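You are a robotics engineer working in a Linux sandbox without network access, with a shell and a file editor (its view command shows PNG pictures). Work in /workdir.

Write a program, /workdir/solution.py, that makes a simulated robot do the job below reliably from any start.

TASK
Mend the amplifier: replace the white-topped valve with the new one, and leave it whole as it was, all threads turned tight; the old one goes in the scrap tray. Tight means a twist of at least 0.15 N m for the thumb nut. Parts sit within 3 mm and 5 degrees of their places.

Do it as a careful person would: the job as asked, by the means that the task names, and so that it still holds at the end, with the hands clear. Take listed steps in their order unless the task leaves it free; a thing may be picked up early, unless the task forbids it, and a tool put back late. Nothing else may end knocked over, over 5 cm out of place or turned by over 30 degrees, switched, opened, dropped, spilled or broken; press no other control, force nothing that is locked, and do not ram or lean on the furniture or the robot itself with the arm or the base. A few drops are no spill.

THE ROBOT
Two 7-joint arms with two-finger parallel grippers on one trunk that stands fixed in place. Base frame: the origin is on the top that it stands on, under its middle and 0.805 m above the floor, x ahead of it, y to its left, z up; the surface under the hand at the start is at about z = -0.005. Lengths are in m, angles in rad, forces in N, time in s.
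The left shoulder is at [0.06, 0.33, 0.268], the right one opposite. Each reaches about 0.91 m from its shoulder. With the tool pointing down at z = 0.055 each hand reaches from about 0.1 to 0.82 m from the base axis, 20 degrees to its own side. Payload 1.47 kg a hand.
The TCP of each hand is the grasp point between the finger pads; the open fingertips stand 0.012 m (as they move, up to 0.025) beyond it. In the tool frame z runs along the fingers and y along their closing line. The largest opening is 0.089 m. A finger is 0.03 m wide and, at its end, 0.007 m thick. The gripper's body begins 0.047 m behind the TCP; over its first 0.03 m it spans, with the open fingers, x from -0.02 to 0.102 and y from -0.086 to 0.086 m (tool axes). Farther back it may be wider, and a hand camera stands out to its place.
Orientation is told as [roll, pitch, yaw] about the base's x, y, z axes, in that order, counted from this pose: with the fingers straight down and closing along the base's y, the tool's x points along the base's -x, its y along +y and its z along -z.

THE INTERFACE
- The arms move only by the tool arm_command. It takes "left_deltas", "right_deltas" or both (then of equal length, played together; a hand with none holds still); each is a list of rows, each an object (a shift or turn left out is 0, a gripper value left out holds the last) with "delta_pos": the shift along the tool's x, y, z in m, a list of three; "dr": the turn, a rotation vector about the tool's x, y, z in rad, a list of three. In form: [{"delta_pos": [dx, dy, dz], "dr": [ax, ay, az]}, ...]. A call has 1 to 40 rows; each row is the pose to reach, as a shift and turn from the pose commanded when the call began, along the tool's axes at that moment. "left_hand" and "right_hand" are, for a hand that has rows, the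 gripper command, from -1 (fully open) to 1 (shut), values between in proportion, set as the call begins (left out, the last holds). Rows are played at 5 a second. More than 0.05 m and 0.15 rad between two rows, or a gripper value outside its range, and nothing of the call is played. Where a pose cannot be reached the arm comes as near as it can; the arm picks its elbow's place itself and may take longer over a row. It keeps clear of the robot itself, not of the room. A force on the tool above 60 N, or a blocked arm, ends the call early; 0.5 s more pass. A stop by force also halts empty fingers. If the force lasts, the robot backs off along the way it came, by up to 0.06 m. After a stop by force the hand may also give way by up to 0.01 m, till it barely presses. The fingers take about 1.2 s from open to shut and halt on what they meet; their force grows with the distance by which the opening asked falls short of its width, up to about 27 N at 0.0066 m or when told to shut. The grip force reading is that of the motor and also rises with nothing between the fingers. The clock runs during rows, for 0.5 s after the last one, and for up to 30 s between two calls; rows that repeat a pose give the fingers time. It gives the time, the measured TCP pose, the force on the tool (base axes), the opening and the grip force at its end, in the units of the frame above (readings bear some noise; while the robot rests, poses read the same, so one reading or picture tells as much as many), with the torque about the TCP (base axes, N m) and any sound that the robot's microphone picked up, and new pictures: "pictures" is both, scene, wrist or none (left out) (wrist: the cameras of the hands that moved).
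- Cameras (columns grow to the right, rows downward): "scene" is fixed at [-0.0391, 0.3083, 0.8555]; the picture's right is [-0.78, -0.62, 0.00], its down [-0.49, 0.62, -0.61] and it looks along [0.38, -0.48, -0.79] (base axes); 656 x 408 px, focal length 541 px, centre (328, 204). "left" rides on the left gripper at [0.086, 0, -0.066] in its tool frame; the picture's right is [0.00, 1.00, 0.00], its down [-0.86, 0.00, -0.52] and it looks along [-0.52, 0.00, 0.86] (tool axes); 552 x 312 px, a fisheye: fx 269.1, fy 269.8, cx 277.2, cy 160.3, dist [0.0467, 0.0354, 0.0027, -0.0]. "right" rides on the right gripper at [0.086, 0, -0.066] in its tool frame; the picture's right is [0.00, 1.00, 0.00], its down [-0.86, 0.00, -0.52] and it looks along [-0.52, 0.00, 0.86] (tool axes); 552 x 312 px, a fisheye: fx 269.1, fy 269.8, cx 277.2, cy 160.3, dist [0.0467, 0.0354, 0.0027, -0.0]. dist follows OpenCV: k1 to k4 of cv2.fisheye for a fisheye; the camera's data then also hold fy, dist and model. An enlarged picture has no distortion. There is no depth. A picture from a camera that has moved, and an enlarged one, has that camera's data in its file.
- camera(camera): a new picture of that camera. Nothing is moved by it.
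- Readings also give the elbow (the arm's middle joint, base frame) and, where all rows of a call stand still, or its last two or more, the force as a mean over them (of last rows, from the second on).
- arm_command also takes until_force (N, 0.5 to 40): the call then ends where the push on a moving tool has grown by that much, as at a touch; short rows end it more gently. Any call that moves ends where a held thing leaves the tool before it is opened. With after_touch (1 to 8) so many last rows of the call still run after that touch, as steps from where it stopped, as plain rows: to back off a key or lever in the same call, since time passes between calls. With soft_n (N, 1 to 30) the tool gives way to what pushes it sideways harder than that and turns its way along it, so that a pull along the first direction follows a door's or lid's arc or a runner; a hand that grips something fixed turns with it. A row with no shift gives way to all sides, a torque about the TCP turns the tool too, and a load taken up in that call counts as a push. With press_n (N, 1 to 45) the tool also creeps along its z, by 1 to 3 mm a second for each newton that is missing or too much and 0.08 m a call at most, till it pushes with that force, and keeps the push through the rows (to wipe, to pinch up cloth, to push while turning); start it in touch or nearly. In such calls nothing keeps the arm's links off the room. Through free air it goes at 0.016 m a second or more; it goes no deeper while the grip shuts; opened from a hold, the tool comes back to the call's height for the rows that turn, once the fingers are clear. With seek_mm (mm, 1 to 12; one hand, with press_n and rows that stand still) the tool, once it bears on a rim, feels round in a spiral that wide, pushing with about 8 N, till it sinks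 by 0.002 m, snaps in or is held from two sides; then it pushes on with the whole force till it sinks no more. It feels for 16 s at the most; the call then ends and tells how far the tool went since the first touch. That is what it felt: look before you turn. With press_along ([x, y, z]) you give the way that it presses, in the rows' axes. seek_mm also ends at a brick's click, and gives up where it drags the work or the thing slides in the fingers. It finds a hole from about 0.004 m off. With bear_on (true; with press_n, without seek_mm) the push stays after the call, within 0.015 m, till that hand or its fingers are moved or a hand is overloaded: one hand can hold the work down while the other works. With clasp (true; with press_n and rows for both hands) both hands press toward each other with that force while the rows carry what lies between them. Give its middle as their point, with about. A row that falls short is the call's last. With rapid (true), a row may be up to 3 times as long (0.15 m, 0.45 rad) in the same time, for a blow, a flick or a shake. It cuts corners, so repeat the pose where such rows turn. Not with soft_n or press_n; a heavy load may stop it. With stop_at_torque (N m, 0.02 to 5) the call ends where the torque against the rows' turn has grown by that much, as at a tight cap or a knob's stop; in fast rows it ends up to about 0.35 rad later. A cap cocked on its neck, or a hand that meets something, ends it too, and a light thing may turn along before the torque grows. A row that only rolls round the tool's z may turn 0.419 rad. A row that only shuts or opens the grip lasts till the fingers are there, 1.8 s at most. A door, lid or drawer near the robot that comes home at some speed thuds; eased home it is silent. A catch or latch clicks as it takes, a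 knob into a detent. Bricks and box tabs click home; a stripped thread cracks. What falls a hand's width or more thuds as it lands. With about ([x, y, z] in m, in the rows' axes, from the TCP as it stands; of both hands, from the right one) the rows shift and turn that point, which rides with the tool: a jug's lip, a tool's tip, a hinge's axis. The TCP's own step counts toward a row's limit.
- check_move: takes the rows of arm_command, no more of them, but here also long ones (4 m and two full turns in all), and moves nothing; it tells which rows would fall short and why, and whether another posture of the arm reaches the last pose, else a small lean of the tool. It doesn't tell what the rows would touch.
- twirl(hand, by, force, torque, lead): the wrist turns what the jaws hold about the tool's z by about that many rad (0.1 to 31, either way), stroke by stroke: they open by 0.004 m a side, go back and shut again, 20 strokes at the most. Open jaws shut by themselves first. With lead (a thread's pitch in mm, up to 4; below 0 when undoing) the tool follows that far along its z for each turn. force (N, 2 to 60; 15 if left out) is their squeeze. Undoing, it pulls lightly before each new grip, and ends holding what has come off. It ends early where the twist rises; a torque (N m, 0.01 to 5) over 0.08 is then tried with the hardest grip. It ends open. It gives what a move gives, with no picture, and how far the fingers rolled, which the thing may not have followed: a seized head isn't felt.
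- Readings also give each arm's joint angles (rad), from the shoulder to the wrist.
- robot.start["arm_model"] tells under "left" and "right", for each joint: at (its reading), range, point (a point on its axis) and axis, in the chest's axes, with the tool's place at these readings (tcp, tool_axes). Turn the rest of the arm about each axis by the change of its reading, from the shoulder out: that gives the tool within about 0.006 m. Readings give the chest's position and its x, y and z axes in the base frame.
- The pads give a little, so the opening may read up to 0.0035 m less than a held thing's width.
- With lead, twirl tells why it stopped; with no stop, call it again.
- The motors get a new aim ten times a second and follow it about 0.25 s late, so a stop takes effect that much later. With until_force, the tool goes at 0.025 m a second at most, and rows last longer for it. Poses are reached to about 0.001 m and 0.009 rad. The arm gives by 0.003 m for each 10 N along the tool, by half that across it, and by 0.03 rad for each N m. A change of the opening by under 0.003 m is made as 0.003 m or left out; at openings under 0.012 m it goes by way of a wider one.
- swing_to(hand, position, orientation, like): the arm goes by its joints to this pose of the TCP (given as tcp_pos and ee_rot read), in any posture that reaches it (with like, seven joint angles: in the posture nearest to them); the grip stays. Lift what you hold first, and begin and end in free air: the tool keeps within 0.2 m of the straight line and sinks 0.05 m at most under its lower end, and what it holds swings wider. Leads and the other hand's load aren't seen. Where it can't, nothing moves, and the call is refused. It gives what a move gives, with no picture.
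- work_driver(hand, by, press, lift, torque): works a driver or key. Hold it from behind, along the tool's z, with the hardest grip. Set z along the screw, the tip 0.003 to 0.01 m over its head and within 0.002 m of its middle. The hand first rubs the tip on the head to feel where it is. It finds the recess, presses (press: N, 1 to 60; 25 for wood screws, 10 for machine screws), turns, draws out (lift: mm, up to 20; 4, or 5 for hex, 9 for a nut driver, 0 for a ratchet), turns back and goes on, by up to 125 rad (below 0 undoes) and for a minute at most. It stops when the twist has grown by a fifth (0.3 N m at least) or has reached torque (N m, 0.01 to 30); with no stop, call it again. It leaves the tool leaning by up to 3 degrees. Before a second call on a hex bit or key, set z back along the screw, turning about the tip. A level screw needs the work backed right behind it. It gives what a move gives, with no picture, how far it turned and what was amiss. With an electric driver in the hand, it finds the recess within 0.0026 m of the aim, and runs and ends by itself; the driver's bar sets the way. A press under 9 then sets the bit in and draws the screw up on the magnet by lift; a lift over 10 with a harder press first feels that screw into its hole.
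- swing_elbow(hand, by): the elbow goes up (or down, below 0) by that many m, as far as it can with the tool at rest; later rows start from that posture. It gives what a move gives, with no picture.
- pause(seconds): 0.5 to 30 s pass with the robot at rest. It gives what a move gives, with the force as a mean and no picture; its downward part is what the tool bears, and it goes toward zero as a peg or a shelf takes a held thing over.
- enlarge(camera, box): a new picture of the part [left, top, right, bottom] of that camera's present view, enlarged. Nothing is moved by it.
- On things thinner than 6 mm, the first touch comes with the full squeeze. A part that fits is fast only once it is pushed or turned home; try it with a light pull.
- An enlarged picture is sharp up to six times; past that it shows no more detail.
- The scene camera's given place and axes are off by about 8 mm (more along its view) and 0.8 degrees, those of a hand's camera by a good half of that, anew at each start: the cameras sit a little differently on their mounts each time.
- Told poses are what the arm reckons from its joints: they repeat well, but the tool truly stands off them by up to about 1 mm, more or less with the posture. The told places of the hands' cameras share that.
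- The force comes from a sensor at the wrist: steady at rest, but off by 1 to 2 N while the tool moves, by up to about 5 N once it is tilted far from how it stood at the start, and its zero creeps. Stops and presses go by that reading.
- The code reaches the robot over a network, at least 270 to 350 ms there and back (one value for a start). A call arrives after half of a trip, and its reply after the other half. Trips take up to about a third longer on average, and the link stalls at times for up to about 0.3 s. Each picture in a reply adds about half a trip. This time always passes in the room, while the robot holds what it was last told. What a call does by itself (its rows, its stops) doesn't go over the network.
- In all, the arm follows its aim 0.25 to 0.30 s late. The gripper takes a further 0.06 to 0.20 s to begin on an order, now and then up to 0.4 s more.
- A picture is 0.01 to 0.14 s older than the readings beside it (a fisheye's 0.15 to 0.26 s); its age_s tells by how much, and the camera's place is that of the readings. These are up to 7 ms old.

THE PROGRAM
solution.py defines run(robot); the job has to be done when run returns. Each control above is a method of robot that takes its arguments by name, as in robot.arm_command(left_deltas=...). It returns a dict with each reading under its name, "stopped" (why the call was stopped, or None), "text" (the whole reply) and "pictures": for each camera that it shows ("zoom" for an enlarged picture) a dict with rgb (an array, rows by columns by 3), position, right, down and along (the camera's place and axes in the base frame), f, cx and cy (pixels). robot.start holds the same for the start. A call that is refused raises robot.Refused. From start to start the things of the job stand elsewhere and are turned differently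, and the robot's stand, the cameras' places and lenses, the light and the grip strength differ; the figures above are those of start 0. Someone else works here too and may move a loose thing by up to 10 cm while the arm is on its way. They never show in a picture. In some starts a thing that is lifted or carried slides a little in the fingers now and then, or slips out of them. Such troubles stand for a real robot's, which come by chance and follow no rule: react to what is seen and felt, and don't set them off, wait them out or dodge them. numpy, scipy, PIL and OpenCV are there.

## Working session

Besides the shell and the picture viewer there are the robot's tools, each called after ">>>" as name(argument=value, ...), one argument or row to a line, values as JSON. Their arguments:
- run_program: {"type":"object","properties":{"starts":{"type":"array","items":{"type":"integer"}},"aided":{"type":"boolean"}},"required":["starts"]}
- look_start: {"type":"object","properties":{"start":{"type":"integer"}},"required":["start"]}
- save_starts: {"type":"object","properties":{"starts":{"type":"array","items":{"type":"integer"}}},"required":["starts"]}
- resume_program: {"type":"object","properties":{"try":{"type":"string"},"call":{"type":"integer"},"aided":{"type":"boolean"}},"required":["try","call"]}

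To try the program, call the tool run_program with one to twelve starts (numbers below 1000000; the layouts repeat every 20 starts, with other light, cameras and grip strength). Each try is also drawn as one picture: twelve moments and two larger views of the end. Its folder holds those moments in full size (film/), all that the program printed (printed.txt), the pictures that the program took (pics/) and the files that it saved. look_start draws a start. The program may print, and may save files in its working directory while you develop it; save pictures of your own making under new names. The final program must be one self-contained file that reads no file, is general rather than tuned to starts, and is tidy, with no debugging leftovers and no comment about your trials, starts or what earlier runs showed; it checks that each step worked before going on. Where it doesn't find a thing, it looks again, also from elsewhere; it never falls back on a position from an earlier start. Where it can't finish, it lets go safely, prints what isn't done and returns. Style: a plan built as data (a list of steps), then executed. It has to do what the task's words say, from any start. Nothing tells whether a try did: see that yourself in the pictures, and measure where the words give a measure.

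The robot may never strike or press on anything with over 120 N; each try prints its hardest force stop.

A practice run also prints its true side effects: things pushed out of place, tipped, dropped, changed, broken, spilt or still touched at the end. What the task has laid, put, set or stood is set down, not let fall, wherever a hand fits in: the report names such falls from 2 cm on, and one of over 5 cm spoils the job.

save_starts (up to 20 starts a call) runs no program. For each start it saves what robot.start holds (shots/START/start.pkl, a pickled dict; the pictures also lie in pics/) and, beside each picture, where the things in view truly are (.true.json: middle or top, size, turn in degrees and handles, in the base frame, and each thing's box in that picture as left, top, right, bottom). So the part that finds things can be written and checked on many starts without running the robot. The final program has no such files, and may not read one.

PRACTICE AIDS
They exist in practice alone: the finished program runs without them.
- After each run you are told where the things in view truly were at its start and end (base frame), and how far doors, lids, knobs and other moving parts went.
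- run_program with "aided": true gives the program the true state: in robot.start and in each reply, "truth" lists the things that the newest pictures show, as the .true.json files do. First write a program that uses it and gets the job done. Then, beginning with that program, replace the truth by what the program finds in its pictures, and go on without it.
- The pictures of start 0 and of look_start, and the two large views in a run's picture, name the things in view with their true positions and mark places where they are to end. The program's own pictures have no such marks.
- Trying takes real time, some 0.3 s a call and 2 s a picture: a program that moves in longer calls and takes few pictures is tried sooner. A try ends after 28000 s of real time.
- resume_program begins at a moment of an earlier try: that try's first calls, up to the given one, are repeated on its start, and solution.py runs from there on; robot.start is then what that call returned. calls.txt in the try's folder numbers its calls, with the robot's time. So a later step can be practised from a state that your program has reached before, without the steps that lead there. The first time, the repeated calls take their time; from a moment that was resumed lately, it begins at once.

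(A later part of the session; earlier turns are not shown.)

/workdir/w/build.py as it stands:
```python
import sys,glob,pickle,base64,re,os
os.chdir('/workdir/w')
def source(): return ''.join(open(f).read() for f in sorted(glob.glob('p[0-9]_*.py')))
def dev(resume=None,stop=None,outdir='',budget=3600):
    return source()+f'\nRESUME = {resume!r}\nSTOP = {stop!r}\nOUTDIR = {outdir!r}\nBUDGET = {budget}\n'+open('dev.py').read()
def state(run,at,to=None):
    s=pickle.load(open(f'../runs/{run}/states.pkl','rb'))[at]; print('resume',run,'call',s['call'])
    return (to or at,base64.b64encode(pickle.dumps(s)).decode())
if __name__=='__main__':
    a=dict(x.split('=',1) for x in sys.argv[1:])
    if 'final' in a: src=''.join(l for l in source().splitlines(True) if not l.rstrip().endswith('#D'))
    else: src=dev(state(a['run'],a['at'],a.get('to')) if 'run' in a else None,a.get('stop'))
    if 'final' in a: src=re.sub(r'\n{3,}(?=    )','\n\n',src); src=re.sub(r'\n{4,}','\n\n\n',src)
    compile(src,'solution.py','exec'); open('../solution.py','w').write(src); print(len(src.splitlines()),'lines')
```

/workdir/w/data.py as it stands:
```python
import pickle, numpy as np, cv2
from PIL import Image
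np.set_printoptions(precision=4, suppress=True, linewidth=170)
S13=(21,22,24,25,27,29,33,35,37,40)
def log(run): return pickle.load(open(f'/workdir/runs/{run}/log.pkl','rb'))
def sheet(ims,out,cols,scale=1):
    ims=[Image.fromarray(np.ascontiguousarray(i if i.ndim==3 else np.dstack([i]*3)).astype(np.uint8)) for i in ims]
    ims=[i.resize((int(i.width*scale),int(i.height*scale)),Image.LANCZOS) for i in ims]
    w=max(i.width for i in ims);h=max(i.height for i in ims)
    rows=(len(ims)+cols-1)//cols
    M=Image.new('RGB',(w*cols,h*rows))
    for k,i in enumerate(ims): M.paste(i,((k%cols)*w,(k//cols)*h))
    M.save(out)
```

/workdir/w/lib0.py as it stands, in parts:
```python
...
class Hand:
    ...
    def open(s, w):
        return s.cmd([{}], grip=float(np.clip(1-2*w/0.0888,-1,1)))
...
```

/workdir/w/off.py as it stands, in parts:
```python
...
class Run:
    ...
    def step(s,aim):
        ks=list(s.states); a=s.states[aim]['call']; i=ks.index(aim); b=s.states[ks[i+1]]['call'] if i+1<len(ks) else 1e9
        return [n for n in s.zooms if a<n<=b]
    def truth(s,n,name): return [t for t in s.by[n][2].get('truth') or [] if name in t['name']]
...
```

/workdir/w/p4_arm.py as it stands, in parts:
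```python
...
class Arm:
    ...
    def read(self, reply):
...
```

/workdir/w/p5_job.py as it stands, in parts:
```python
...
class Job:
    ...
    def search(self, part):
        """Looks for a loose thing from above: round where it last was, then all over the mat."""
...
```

View /workdir/w/a.png

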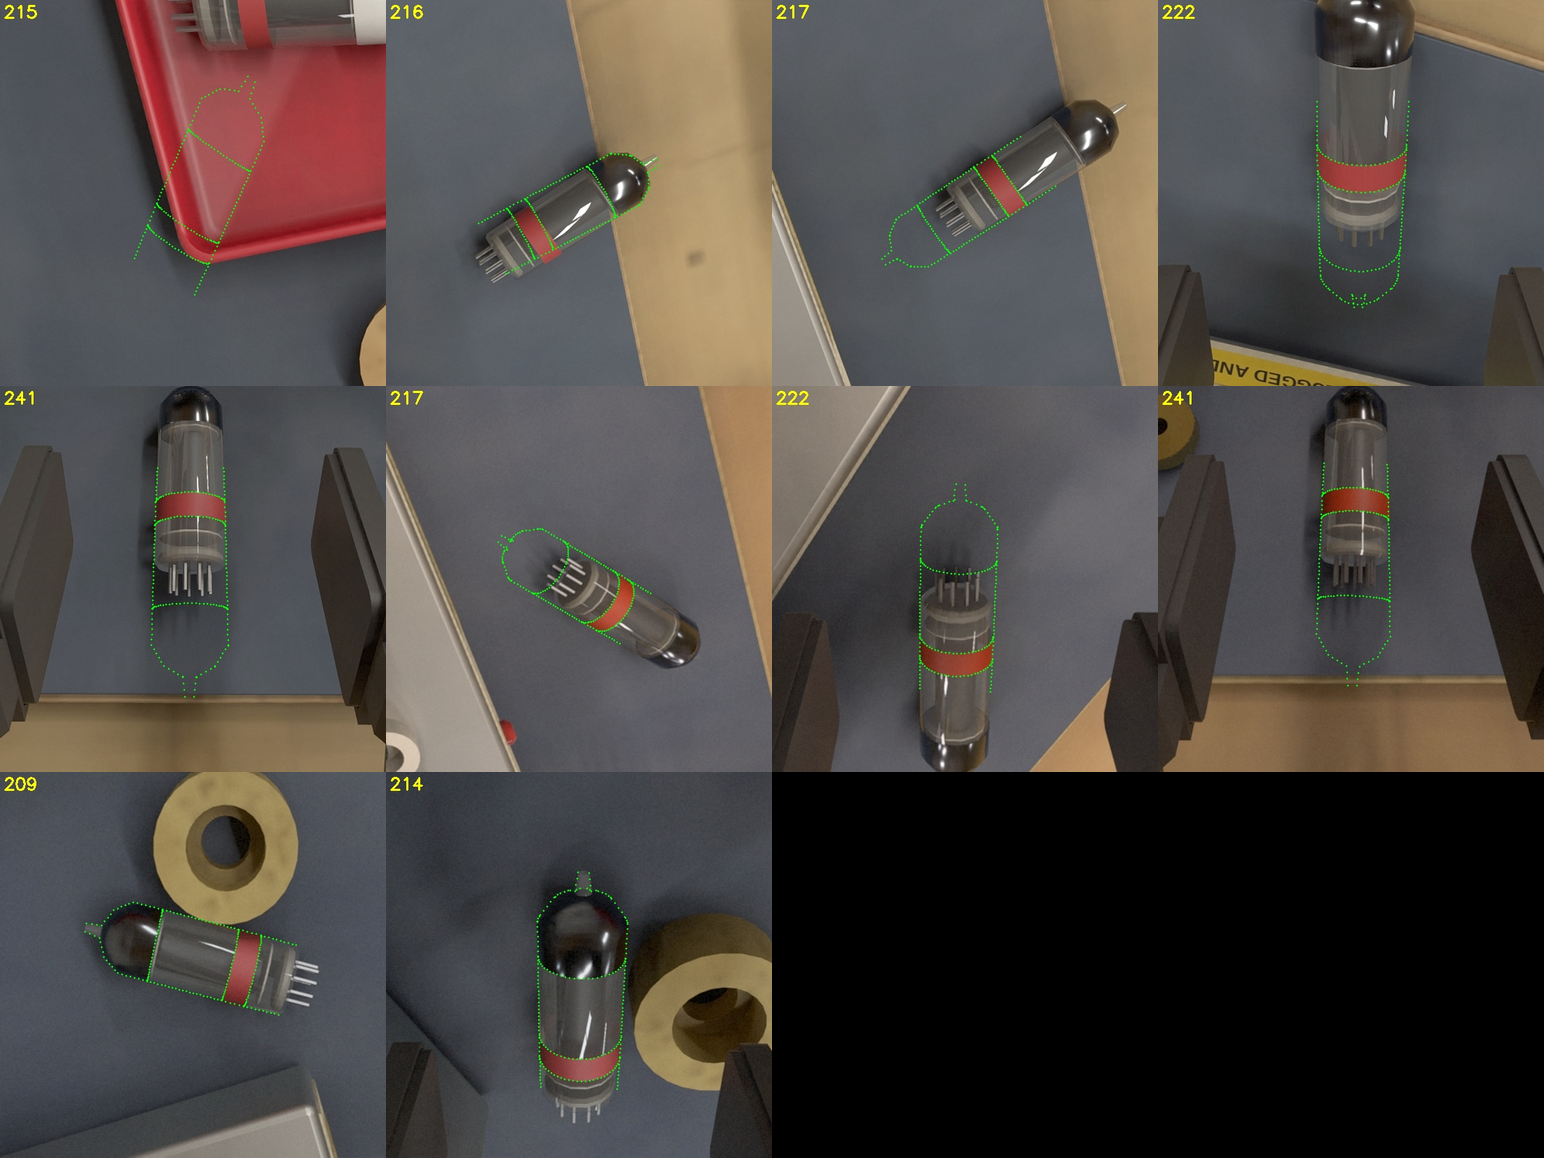

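```bash
cd /workdir/w && cat > t12.py <<'E'
from off import *
r=Run('017_start121')
last=None
for n in r.zooms:
    t=r.truth(n,'thumb nut')
    if t: print(n,[np.round(x['centre'],3).tolist() for x in t],end=' | ')
print()
import json,glob
for s in range(20):
    T={}
    for f in glob.glob(f'/workdir/shots/{s}/pics/*.true.json'):
        d=json.load(open(f))
        for t in (d if isinstance(d,list) else d.get('things',[])): T[t['name']]=t
    if s==0: print(list(T)); print(T.get('new valve'))
    v=T.get('new valve'); tr=T.get('scrap tray'); c=T.get('valve cage')
    print(s,[(np.round(x.get('centre',x.get('top')),3).tolist(),x.get('yaw')) if x else None for x in (c,v,tr)])
E
python3 t12.py; grep -h "see (0.0105" ../runs/017_start1{26,27,32}/notes.txt | cut -c1-120; sed -n '/undo the left nut/,/undo the right nut/p' ../runs/017_start121/notes.txt | tail -8 | cut -c1-260
```

```text
4 [[0.344, 0.105, 0.145], [0.326, -0.058, 0.145]] | 6 [[0.344, 0.105, 0.145], [0.326, -0.058, 0.145]] | 7 [[0.344, 0.105, 0.145], [0.326, -0.058, 0.145]] | 9 [[0.344, 0.105, 0.145], [0.326, -0.058, 0.145]] | 11 [[0.344, 0.105, 0.145], [0.326, -0.058, 0.145]] | 13 [[0.344, 0.105, 0.145], [0.326, -0.058, 0.145]] | 15 [[0.344, 0.105, 0.145], [0.326, -0.058, 0.145]] | 17 [[0.344, 0.105, 0.145], [0.326, -0.058, 0.145]] | 18 [[0.344, 0.105, 0.145], [0.326, -0.058, 0.145]] | 30 [[0.344, 0.105, 0.145], [0.326, -0.058, 0.145]] | 31 [[0.344, 0.105, 0.145], [0.326, -0.058, 0.145]] | 33 [[0.344, 0.105, 0.145], [0.326, -0.058, 0.145]] | 81 [[0.457, 0.297, 0.011], [0.326, -0.058, 0.145]] | 82 [[0.457, 0.297, 0.011], [0.326, -0.058, 0.145]] | 84 [[0.457, 0.297, 0.011], [0.326, -0.058, 0.145]] | 133 [[0.396, 0.325, 0.011], [0.451, 0.253, 0.011]] | 134 [[0.396, 0.325, 0.011], [0.451, 0.253, 0.011]] | 135 [[0.396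, 0.325, 0.011], [0.451, 0.253, 0.011]] | 151 [[0.396, 0.325, 0.011], [0.451, 0.253, 0.011]] | 152 [[0.396, 0.325, 0.011], [0.451, 0.253, 0.011]] | 153 [[0.396, 0.325, 0.011], [0.451, 0.253, 0.011]] | 168 [[0.396, 0.325, 0.011], [0.451, 0.253, 0.011]] | 169 [[0.396, 0.325, 0.011], [0.451, 0.253, 0.011]] | 170 [[0.396, 0.325, 0.011], [0.451, 0.253, 0.011]] | 172 [[0.396, 0.325, 0.011], [0.451, 0.253, 0.011]] | 173 [[0.396, 0.325, 0.011], [0.451, 0.253, 0.011]] | 193 [[0.397, 0.325, 0.011], [0.452, 0.253, 0.011]] | 194 [[0.397, 0.325, 0.011], [0.452, 0.253, 0.011]] | 200 [[0.397, 0.325, 0.011], [0.452, 0.253, 0.011]] | 205 [[0.397, 0.325, 0.011], [0.452, 0.253, 0.011]] | 206 [[0.397, 0.325, 0.011], [0.452, 0.253, 0.011]] | 208 [[0.397, 0.325, 0.011], [0.452, 0.253, 0.011]] | 209 [[0.397, 0.325, 0.011], [0.452, 0.253, 0.011]] | 214 [[0.397, 0.325, 0.011], [0.452, 0.253, 0.011]] | 225 [[0.397, 0.325, 0.011], [0.452, 0.253, 0.011]] | 236 [[0.397, 0.325, 0.011], [0.452, 0.253, 0.011]] | 247 [[0.397, 0.325, 0.011], [0.452, 0.253, 0.011]] | 258 [[0.397, 0.325, 0.011], [0.452, 0.253, 0.011]] | 
['valve cage', 'preamp valve', 'mains valve', 'new valve', 'thumb nut', 'white-topped valve', 'scrap tray', 'fret file', 'guitar slide', 'amplifier', 'amplifier leaflet', 'amplifier board', 'bench tuner switch']
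{'name': 'new valve', 'centre': [0.182, 0.006, 0.014], 'size': [0.021, 0.021, 0.07], 'yaw': -73.0, 'tilt': 90, 'foot_top_z': [0.001, 0.027], 'box': [161, -62, 195, -14]}
0 [([0.309, 0.062, 0.092], -90.0), ([0.182, 0.006, 0.014], -73.0), ([0.266, -0.227, 0.016], 77.0)]
1 [([0.335, 0.024, 0.093], -96.0), ([0.298, -0.14, 0.015], 52.0), ([0.316, -0.281, 0.017], -96.0)]
2 [([0.299, 0.122, 0.092], -92.0), ([0.318, -0.04, 0.014], 82.0), ([0.234, -0.164, 0.016], -94.0)]
3 [([0.357, 0.126, 0.09], -93.0), ([0.215, -0.069, 0.012], -8.0), ([0.356, -0.18, 0.014], -93.0)]
4 [([0.329, 0.146, 0.091], -96.0), ([0.211, 0.003, 0.013], 55.0), ([0.311, -0.159, 0.006], -96.0)]
5 [None, None, None]
6 [([0.315, 0.054, 0.092], -87.0), ([0.264, -0.206, 0.014], 72.0), ([0.368, -0.199, 0.016], -47.0)]
7 [([0.323, 0.1, 0.093], -85.0), ([0.379, -0.086, 0.015], 50.0), ([0.214, -0.071, 0.009], 164.0)]
8 [([0.318, 0.103, 0.09], -83.0), ([0.222, -0.003, 0.012], 47.0), ([0.368, -0.198, 0.014], -83.0)]
9 [([0.323, 0.083, 0.096], -88.0), ([0.25, -0.111, 0.018], -13.0), ([0.315, -0.211, 0.02], 95.0)]
10 [([0.341, 0.165, 0.092], -89.0), ([0.253, 0.064, 0.014], 84.0), ([0.303, -0.125, 0.016], -111.0)]
11 [([0.298, 0.076, 0.09], -86.0), ([0.181, -0.097, 0.012], 10.0), ([0.294, -0.208, 0.014], 165.0)]
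12 [([0.333, 0.122, 0.094], -96.0), ([0.249, 0.052, 0.016], -47.0), ([0.315, -0.183, 0.01], -96.0)]
13 [([0.288, 0.131, 0.093], -97.0), ([0.267, -0.042, 0.015], 43.0), ([0.239, -0.147, 0.017], -142.0)]
14 [([0.321, 0.053, 0.091], -86.0), ([0.22, 0.052, 0.013], 37.0), ([0.296, -0.24, 0.015], -135.0)]
15 [([0.341, 0.005, 0.088], -92.0), ([0.325, -0.161, 0.01], 9.0), ([0.201, -0.141, 0.004], -103.0)]
16 [([0.317, 0.074, 0.092], -86.0), ([0.193, 0.008, 0.014], -21.0), ([0.341, -0.196, 0.016], 146.0)]
17 [([0.324, 0.173, 0.097], -92.0), ([0.19, -0.043, 0.019], 78.0), ([0.364, -0.059, 0.021], -76.0)]
18 [([0.304, 0.093, 0.093], -90.0), ([0.203, 0.064, 0.015], -28.0), ([0.324, -0.185, 0.017], -34.0)]
19 [([0.294, 0.05, 0.088], -86.0), ([0.233, -0.035, 0.01], -25.0), ([0.323, -0.21, 0.012], -67.0)]
[193 469.1] see (0.0105, 0.036) 0.8729 [-0.16  0.44  6.12] [  0.  -0. -13.] [ 0.3699 -0.1992  0.0202]
[196 473.1] see (0.0105, 0.036) 0.8313 [ 0.88 -0.47  1.76] [  0.   0. -47.] [ 0.2622 -0.2032  0.0159]
[201 485.6] see (0.0105, 0.036) 0.9253 [ 0.85 -1.56 -0.42] [ 0. -0. -3.] [ 0.2639 -0.2029  0.0154]
[220 534.0] see (0.0105, 0.036) 0.8643 [0.27 2.41 0.55] [ 0. -0.  6.] [0.3223 0.3822 0.0147]
[230 557.6] see (0.0105, 0.036) 0.6354 [ 0.02  0.23 -0.58] [-9.  0. -5.] [0.3165 0.0549 0.1088]
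[238 572.2] see (0.0105, 0.036) 0.6651 [ 0.18 -0.08  0.  ] [-0.  0. -6.] [0.3147 0.0543 0.0845]
[196 489.3] see (0.0105, 0.036) 0.9362 [-0.99  0.4   4.9 ] [ 0. -0. -0.] [ 0.2162 -0.0679  0.0206]
[199 493.4] see (0.0105, 0.036) 0.9018 [ 0.41 -0.28  1.44] [ -0.   0. -24.] [ 0.3821 -0.0852  0.0171]
[204 505.6] see (0.0105, 0.036) 0.8767 [-0.16 -0.18 -0.95] [0. 0. 2.] [ 0.3821 -0.085   0.0162]
[223 557.1] see (0.0105, 0.036) 0.8527 [-0.18  0.04 -0.42] [0. 0. 4.] [0.3091 0.4256 0.0153]
[233 580.7] see (0.0105, 0.036) 0.6274 [-0.12  0.62 -1.4 ] [-5.  0.  1.] [0.3255 0.1019 0.1093]
[239 595.6] see (0.0105, 0.036) 0.6368 [ 0.99 -0.24 -0.  ] [  0.   0. -11.] [0.323  0.0999 0.086 ]
[213 539.5] see (0.0105, 0.036) 0.8598 [-0.73  0.76  4.65] [0. 0. 5.] [ 0.3182 -0.1837  0.0211]
[216 544.0] see (0.0105, 0.036) 0.8475 [ 0.7  -1.83  0.99] [-0. -0. -2.] [0.2524 0.0519 0.0174]
[221 555.2] see (0.0105, 0.036) 0.888 [ 0.02  0.32 -0.75] [-0. -0. -0.] [0.2527 0.0521 0.0166]
[240 602.5] see (0.0105, 0.036) 0.9429 [ 2.13  0.4  -0.64] [ 0.  0. -6.] [0.3707 0.4454 0.0158]
[250 626.4] see (0.0105, 0.036) 0.7359 [ 0.01 -0.89 -1.18] [ 5. -0. -4.] [0.3363 0.1211 0.1083]
[258 642.3] see (0.0105, 0.036) 0.6813 [ 0.51  0.15 -0.  ] [ 0.  0. -4.] [0.3338 0.1214 0.087 ]
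[72 173.4] pull 3.2 [-0.6  0.2 -1.1]
[73 175.5]    . l [0.3438 0.105  0.1929] e [-0.7 -0.2 -0.2] [ 0.  0. -7.] w 0.022 F [-0.1  0.3 -0.4] T [-0.04 -0.01  0.  ] q [ 0.1 -0.4  0.6  2.5  0.2  1.   2. ] {'until_force': 5} 
[74 182.4]    . l [0.4565 0.2969 0.1484] e [ 0.  -0.4 -0.3] [-0. -4. -2.] w 0.022 F [-0.5  0.1 -0.2] T [-0.01 -0.07 -0.01] q [ 0.2 -0.1 -0.2  2.4 -0.   0.8 -1.6]  
[75 186.9]    . l [0.457  0.2967 0.0628] e [ 0.5 -0.6  0.4] [-0. -4. -2.] w 0.022 F [-0.7  0.4 -0.2] T [-0.06 -0.09  0.  ] q [ 0.2  0.1 -0.2  2.5  0.   0.6 -1.6] {'until_force': 6} 
[77 192.7]    . l [0.4572 0.2968 0.0322] e [ 0.7 -0.5 14.8] [-0. -4. -2.] w 0.022 F [-0.8  0.1  0.5] T [ 0.   -0.07  0.  ] q [ 0.2  0.2 -0.1  2.5  0.1  0.5 -1.6] {'until_force': 3} ["stopped in row 18 (left hand): the force on the tool changed by as much as wa
[78 194.1]    . l [0.4572 0.2968 0.0321] e [ 0.   0.  -0.1] [0. 0. 0.] w 0.0385 F [-0.8  0.2 -0.1] T [-0.02 -0.11  0.  ] q [ 0.2  0.2 -0.1  2.5  0.1  0.5 -1.6]  
[79 195.6]    . l [0.4573 0.2968 0.0719] e [ 0.1  0.  -0.3] [ 0. -0. -0.] w 0.0385 F [-1.   0.1 -0.2] T [-0.01 -0.15  0.  ] q [ 0.2  0.  -0.2  2.5  0.   0.6 -1.6]  
[79 195.6] ===== undo the right nut
```

```bash
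cd /workdir/runs && grep -H "bear_on" 01[3-7]*/notes.txt | sed -E 's/notes.txt//; s/.press_along[^]]*\]//' | cut -c1-260; grep -H -A1 "seek_mm" 017*/notes.txt | grep -o -E "^[^/]*|q \[[^]]*\]" | paste -s; grep -H "'press_n': 22" 017*/notes.txt | cut -c1-200; python3 - <<'E'
import pickle
L=pickle.load(open('/workdir/runs/017_start132/log.pkl','rb'))
print(L[0][2]['arm_model']['left'])
print(L[190][2]['text'])
E
```

```text
015_start127/:[141 358.9]    . r [0.3177 0.002  0.0754] e [0.1 0.1 0. ] [-2. -1.  2.] w 0.0 F [-6.1 -4.8 17.9] T [-0.18  0.15 -0.06] q [0.2 0.  0.6 2.6 0.7 0.4 1.7] {'press_n': 18, 'bear_on': True, } 
016_start123/:[139 351.4]    . r [0.3385 0.023  0.0727] e [ 0.2  0.3 -0.1] [-4.  2.  1.] w 0.0 F [-5.7 -5.  18.3] T [-0.31  0.25 -0.01] q [0.1 0.1 0.8 2.5 0.5 0.3 2. ] {'press_n': 18, 'bear_on': True, } 
016_start126/:[153 372.0]    . r [ 0.308  -0.0506  0.075 ] e [ 0.3  0.3 -0.1] [-3. -1. -0.] w 0.0 F [-6.3 -3.5 17.1] T [-0.23  0.12 -0.03] q [ 0.2 -0.1  0.6  2.7  0.9  0.4  1.6] {'press_n': 18, 'bear_on': True, } 
016_start127/:[145 371.5]    . r [ 0.3181 -0.0028  0.0754] e [0.3 0.1 0. ] [-4.  2. -0.] w 0.0 F [-6.4 -4.4 18.1] T [-0.23  0.2  -0.05] q [0.2 0.  0.6 2.6 0.7 0.4 1.7] {'press_n': 18, 'bear_on': True, } 
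017_start120/:[186 448.0]    . r [ 0.2815 -0.042   0.0748] e [0.3 0.1 0. ] [0. 2. 1.] w 0.0 F [-6.9 -4.4 18.6] T [-0.24  0.13 -0.04] q [-0.1 -0.2  1.   2.7  1.1  0.5  1.6] {'press_n': 18, , 'bear_on': True} 
017_start121/:[180 449.8]    . r [ 0.2977 -0.0762  0.0754] e [0.2 0.2 0. ] [-4.  0.  2.] w 0.0 F [-7.2 -4.6 18.1] T [-0.06  0.09 -0.06] q [ 0.1 -0.3  0.8  2.8  1.1  0.4  1.6] {'press_n': 18, , 'bear_on': True} 
017_start126/:[169 405.4]    . r [ 0.2936 -0.0513  0.075 ] e [0.1 0.1 0. ] [-3. -2. -1.] w 0.0 F [-6.7 -3.9 18.1] T [-0.24  0.07 -0.02] q [ 0.1 -0.2  0.7  2.7  0.9  0.4  1.5] {'press_n': 18, , 'bear_on': True} 
017_start127/:[167 417.7]    . r [ 0.3059 -0.0055  0.0752] e [0.2 0.2 0. ] [-4.  2.  1.] w 0.0 F [-5.4 -4.4 16.4] T [-0.21  0.2  -0.02] q [ 0.1 -0.   0.8  2.6  0.7  0.4  1.7] {'press_n': 18, , 'bear_on': True} 
017_start132/:[190 476.1]    . r [0.2965 0.0214 0.0771] e [-0.3 -0.2  0.1] [-4.  0. -3.] w 0.0 F [0.2 0.3 1.1] T [-0.01 -0.04  0.  ] q [-0.7 -0.1  1.7  2.6  1.   0.3  1.8] {'press_n': 18, , 'bear_on': True} ['stopped in row 6 (right hand): the force on the too
017_start134/:[184 458.9]    . r [ 0.302  -0.051   0.0734] e [0.1 0.1 0. ] [-3.  3.  0.] w 0.0 F [-7.  -2.8 17.5] T [-0.26  0.11 -0.09] q [ 0.1 -0.1  0.7  2.7  0.9  0.4  1.5] {'press_n': 18, , 'bear_on': True} 
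017_start126	q [ 0.1 -0.3  1.   2.7 -0.6  0.6 -1.3]	017_start126	--	017_start127	q [ 1.3 -0.2 -0.4  2.7 -0.9  0.7 -1.1]	017_start127	--	017_start132	q [ 0.  -0.6  1.   2.9  0.1  0.3 -2.1]	017_start132
017_start126/notes.txt:[237 572.2]    . l [0.2992 0.0486 0.1006] e [ 0.1 -1.1  0.1] [12. -3.  6.] w 0.0203 F [-5.   8.7 24.4] T [0.44 0.12 0.14] q [ 0.1 -0.2  1.   2.7 -0.6  0.6 -1.3] {'press_n': 22, 
017_start127/notes.txt:[238 595.6]    . l [0.3086 0.0941 0.1009] e [ 0.2 -0.5 -0.1] [ 8. -4.  4.] w 0.0205 F [-4.6  8.9 22.6] T [0.33 0.06 0.06] q [ 1.3 -0.2 -0.4  2.7 -0.9  0.8 -1.1] {'press_n': 22, 
017_start132/notes.txt:[257 642.3]    . l [0.3189 0.1186 0.1037] e [ 0.3 -0.5 -0.3] [  3. -11.   7.] w 0.0203 F [-3.1  7.3 21.2] T [ 0.37 -0.1   0.19] q [ 0.  -0.6  1.   2.9  0.1  0.3 -2.1] {'press_n'
{'at': [1.10322, -0.66968, -0.41452, 2.02493, -0.25587, 1.7373, -2.41466], 'range': [[-3.05433, 3.05433], [-2.02458, 2.05949], [-3.05433, 3.05433], [-0.05236, 3.15905], [-3.05433, 3.05433], [-1.65806, 3.10669], [-3.05433, 3.05433]], 'point': [[0.06, 0.33, 0.0], [0.06, 0.33, 0.0], [-0.022, 0.4923, 0.2298], [0.0139, 0.4682, 0.2596], [0.2699, 0.2667, 0.3906], [0.2699, 0.2667, 0.3906], [0.3267, 0.2161, 0.2936]], 'axis': [[0.0, 0.0, -1.0], [0.8926, 0.4508, 0.0], [0.2798, -0.5541, -0.784], [0.6747, 0.6945, -0.25], [-0.7365, 0.6556, -0.1666], [0.6649, 0.7469, -0.0005], [-0.0003, 0.0009, 1.0]], 'slides': [False, False, False, False, False, False, False], 'tcp': [0.3267, 0.2159, 0.1438], 'tool_axes': [[-1.0, 0.0005, -0.0003], [0.0005, 1.0, -0.0009], [0.0003, -0.0009, -1.0]]}
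clock: 476.1
left_tcp_pos: [0.32, 0.12, 0.1588]
left_ee_rot: [-0.002, -0.484, 0.148]
left_ft_force: [0.7, -0.4, -0.4]
left_mean force: [0.72, -0.49, -0.53]
left_ft_torque: [0.06, 0.06, 0.04]
left_width: 0.0308
left_grip_force: 0.1
left_joint angles: [0.735, -0.548, 0.131, 2.854, -0.579, 0.644, -1.702]
left_elbow: [-0.0249, 0.3981, 0.545]
right_tcp_pos: [0.2965, 0.0214, 0.0771]
right_ee_rot: [0.002, -0.347, 1.459]
right_ft_force: [0.2, 0.3, 1.1]
right_mean force: [-6.71, -7.54, 18.63]
right_ft_torque: [-0.01, -0.04, 0.0]
right_width: 0.0
right_grip_force: 0.0
right_joint angles: [-0.719, -0.143, 1.737, 2.59, 0.96, 0.346, 1.838]
right_elbow: [0.0561, -0.2581, 0.5569]
right joints allow a turn about the tool's z of: [1.396, -5.061]
chest position: [-0.0001, 0.0001, 0.268]
chest axes: [[1.0, 0.0, 0.0], [0.0, 1.0, 0.0], [0.0, 0.0, 1.0]]
stops so far: 1, the hardest at 60 N
stopped in row 6 (right hand): the force on the tool passed its limit at 60 N (the readings are from after the stop); the commanded pose is now the measured one
```

```bash
cd /workdir/runs && python3 - <<'E'
import re,glob,collections,numpy as np
D=collections.defaultdict(list)
for f in glob.glob('017*/notes.txt'):
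    L=open(f).read().split('\n'); step=''
    for i,l in enumerate(L):
        if '=====' in l: step=l.split('===== ')[1]
        m=re.search(r'\] see (\(.*?\)) ([\d.]+)',l)
        if m: D[(m[1],step[:22],'held' if ' held ' in L[i+1] else '')].append(float(m[2]))
for k,v in sorted(D.items()):
    if k[0]!='(0.005, 0.005)': print(k,len(v),np.round([min(v),np.median(v),max(v)],2))
v=sum((v for k,v in D.items() if k[0]=='(0.005, 0.005)'),[]); print('stud',np.percentile(v,[0,5,50]).round(2))
E
grep -h -E "\] (held|offer)" 017*/notes.txt | cut -c1-100; grep -h "amp \[" 017*/notes.txt | awk '{print $NF}' | sort -n | sed -n '1p;$p'
```

```text
('(0.0105, 0.036)', 'lay the new valve read', '') 21 [0.23 0.85 0.95]
('(0.0105, 0.036)', 'plug the new valve in', '') 16 [0.59 0.61 0.94]
('(0.0105, 0.036)', 'plug the new valve in', 'held') 3 [0.63 0.64 0.74]
('(0.0105, 0.036)', 'put the old valve in t', '') 6 [0.83 0.87 0.94]
('(0.011, 0.09)', 'put the bar on', '') 9 [0.89 1.   1.  ]
('(0.011, 0.09)', 'put the bar on', 'held') 3 [0.89 0.93 0.98]
('(0.011, 0.09)', 'take the bar off', '') 6 [0.88 0.91 0.94]
('(0.012, 0.012)', 'find the amplifier and', '') 48 [0.89 1.   1.  ]
('(0.012, 0.012)', 'set the left nut on', '') 9 [0.95 1.   1.  ]
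('(0.012, 0.012)', 'set the left nut on', 'held') 4 [0.83 0.89 0.91]
('(0.012, 0.012)', 'set the right nut on', '') 6 [0.9  0.98 1.  ]
('(0.012, 0.012)', 'set the right nut on', 'held') 4 [0.83 0.85 0.87]
('(0.012, 0.012)', 'tighten the left nut', '') 12 [0.92 1.   1.  ]
('(0.012, 0.012)', 'tighten the right nut', '') 9 [0.93 1.   1.  ]
('(0.012, 0.012)', 'undo the left nut', '') 18 [0.91 1.   1.  ]
('(0.012, 0.012)', 'undo the right nut', '') 12 [0.88 1.   1.  ]
('(0.027, 0.097)', 'put the cage on', '') 6 [0.85 0.95 0.99]
('(0.027, 0.097)', 'put the cage on', 'held') 3 [0.7  0.79 0.89]
('(0.027, 0.097)', 'take the cage off', '') 6 [0.78 0.81 0.9 ]
('(0.055, 0.05)', 'put the old valve in t', '') 12 [0.72 0.89 1.  ]
stud [0.68 0.7  0.88]
[230 557.6] held new valve [ 0.08  0.18 -0.35] [-10.  -0.  -7.]
[276 639.4] held bar [ 0.   -0.42  0.32] [-2.  2. -3.]
[285 659.4] offer [0. 0. 0.] sunk 7.4784
[311 701.1] held cage [-0.11 -0.29 -0.94] [ 6. -0. -4.]
[321 736.3] offer [0. 0. 0.] sunk 6.9397
[353 783.1] held right nut [-0.08  1.63 -0.38] [ 7. -2. -2.]
[356 790.1] offer [0. 0. 0.] sunk 5.1954
[427 948.5] held left nut [ 0.02  0.42 -0.5 ] [10.  3. -2.]
[434 960.4] offer [0. 0. 0.] sunk 4.8059
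[233 580.7] held new valve [ 0.22  0.55 -1.7 ] [-3. -1.  3.]
[277 663.8] held bar [ 0.18 -0.67  0.17] [-2. -1. -5.]
[288 687.1] offer [0. 0. 0.] sunk 7.1295
[314 729.9] held cage [ 0.13 -0.52 -1.01] [ 9. -1.  3.]
[325 764.6] offer [0. 0. 0.] sunk 6.6007
[355 810.3] held right nut [ 0.1   0.75 -0.29] [ 1. -4. -0.]
[358 817.6] offer [0. 0. 0.] sunk 5.8969
[438 999.7] held left nut [ 0.12  0.37 -1.05] [ 7. -3. -1.]
[440 1005.1] offer [0. 0. 0.] sunk 2.2542
[442 1006.4] held left nut [ 0.01 -0.03  0.02] [ 0. -2. -2.]
[447 1015.2] offer [0. 0. 0.] sunk 2.129
[457 1029.6] offer [1. 0. 0.] sunk 1.229
[461 1036.8] offer [0. 1. 0.] sunk 6.529
[250 626.4] held new valve [ 0.24 -1.25 -1.39] [ 4. -0. -3.]
[292 706.6] held bar [ 0.09 -0.47  0.44] [-3.  0.  1.]
[301 726.7] offer [0. 0. 0.] sunk 7.0655
[331 775.2] held cage [-0.83 -0.25 -3.6 ] [-28.   4.  13.]
[336 799.5] offer [0. 0. 0.] sunk 5.7144
[363 840.8] held right nut [ 0.02  1.04 -1.08] [22. -3. -0.]
[372 855.6] offer [0. 0. 0.] sunk 1.4995
[374 857.0] held right nut [-0.02  0.01  0.  ] [ 1. -2. -0.]
[378 864.2] offer [0. 0. 0.] sunk 2.0986
[381 869.5] offer [1. 0. 0.] sunk 1.1986
[389 882.4] offer [0. 1. 0.] sunk 5.9986
[472 1070.1] held left nut [ 0.08 -0.18 -0.64] [-0.  0.  1.]
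[475 1077.3] offer [0. 0. 0.] sunk 5.7426
0.1632
0.1654
```

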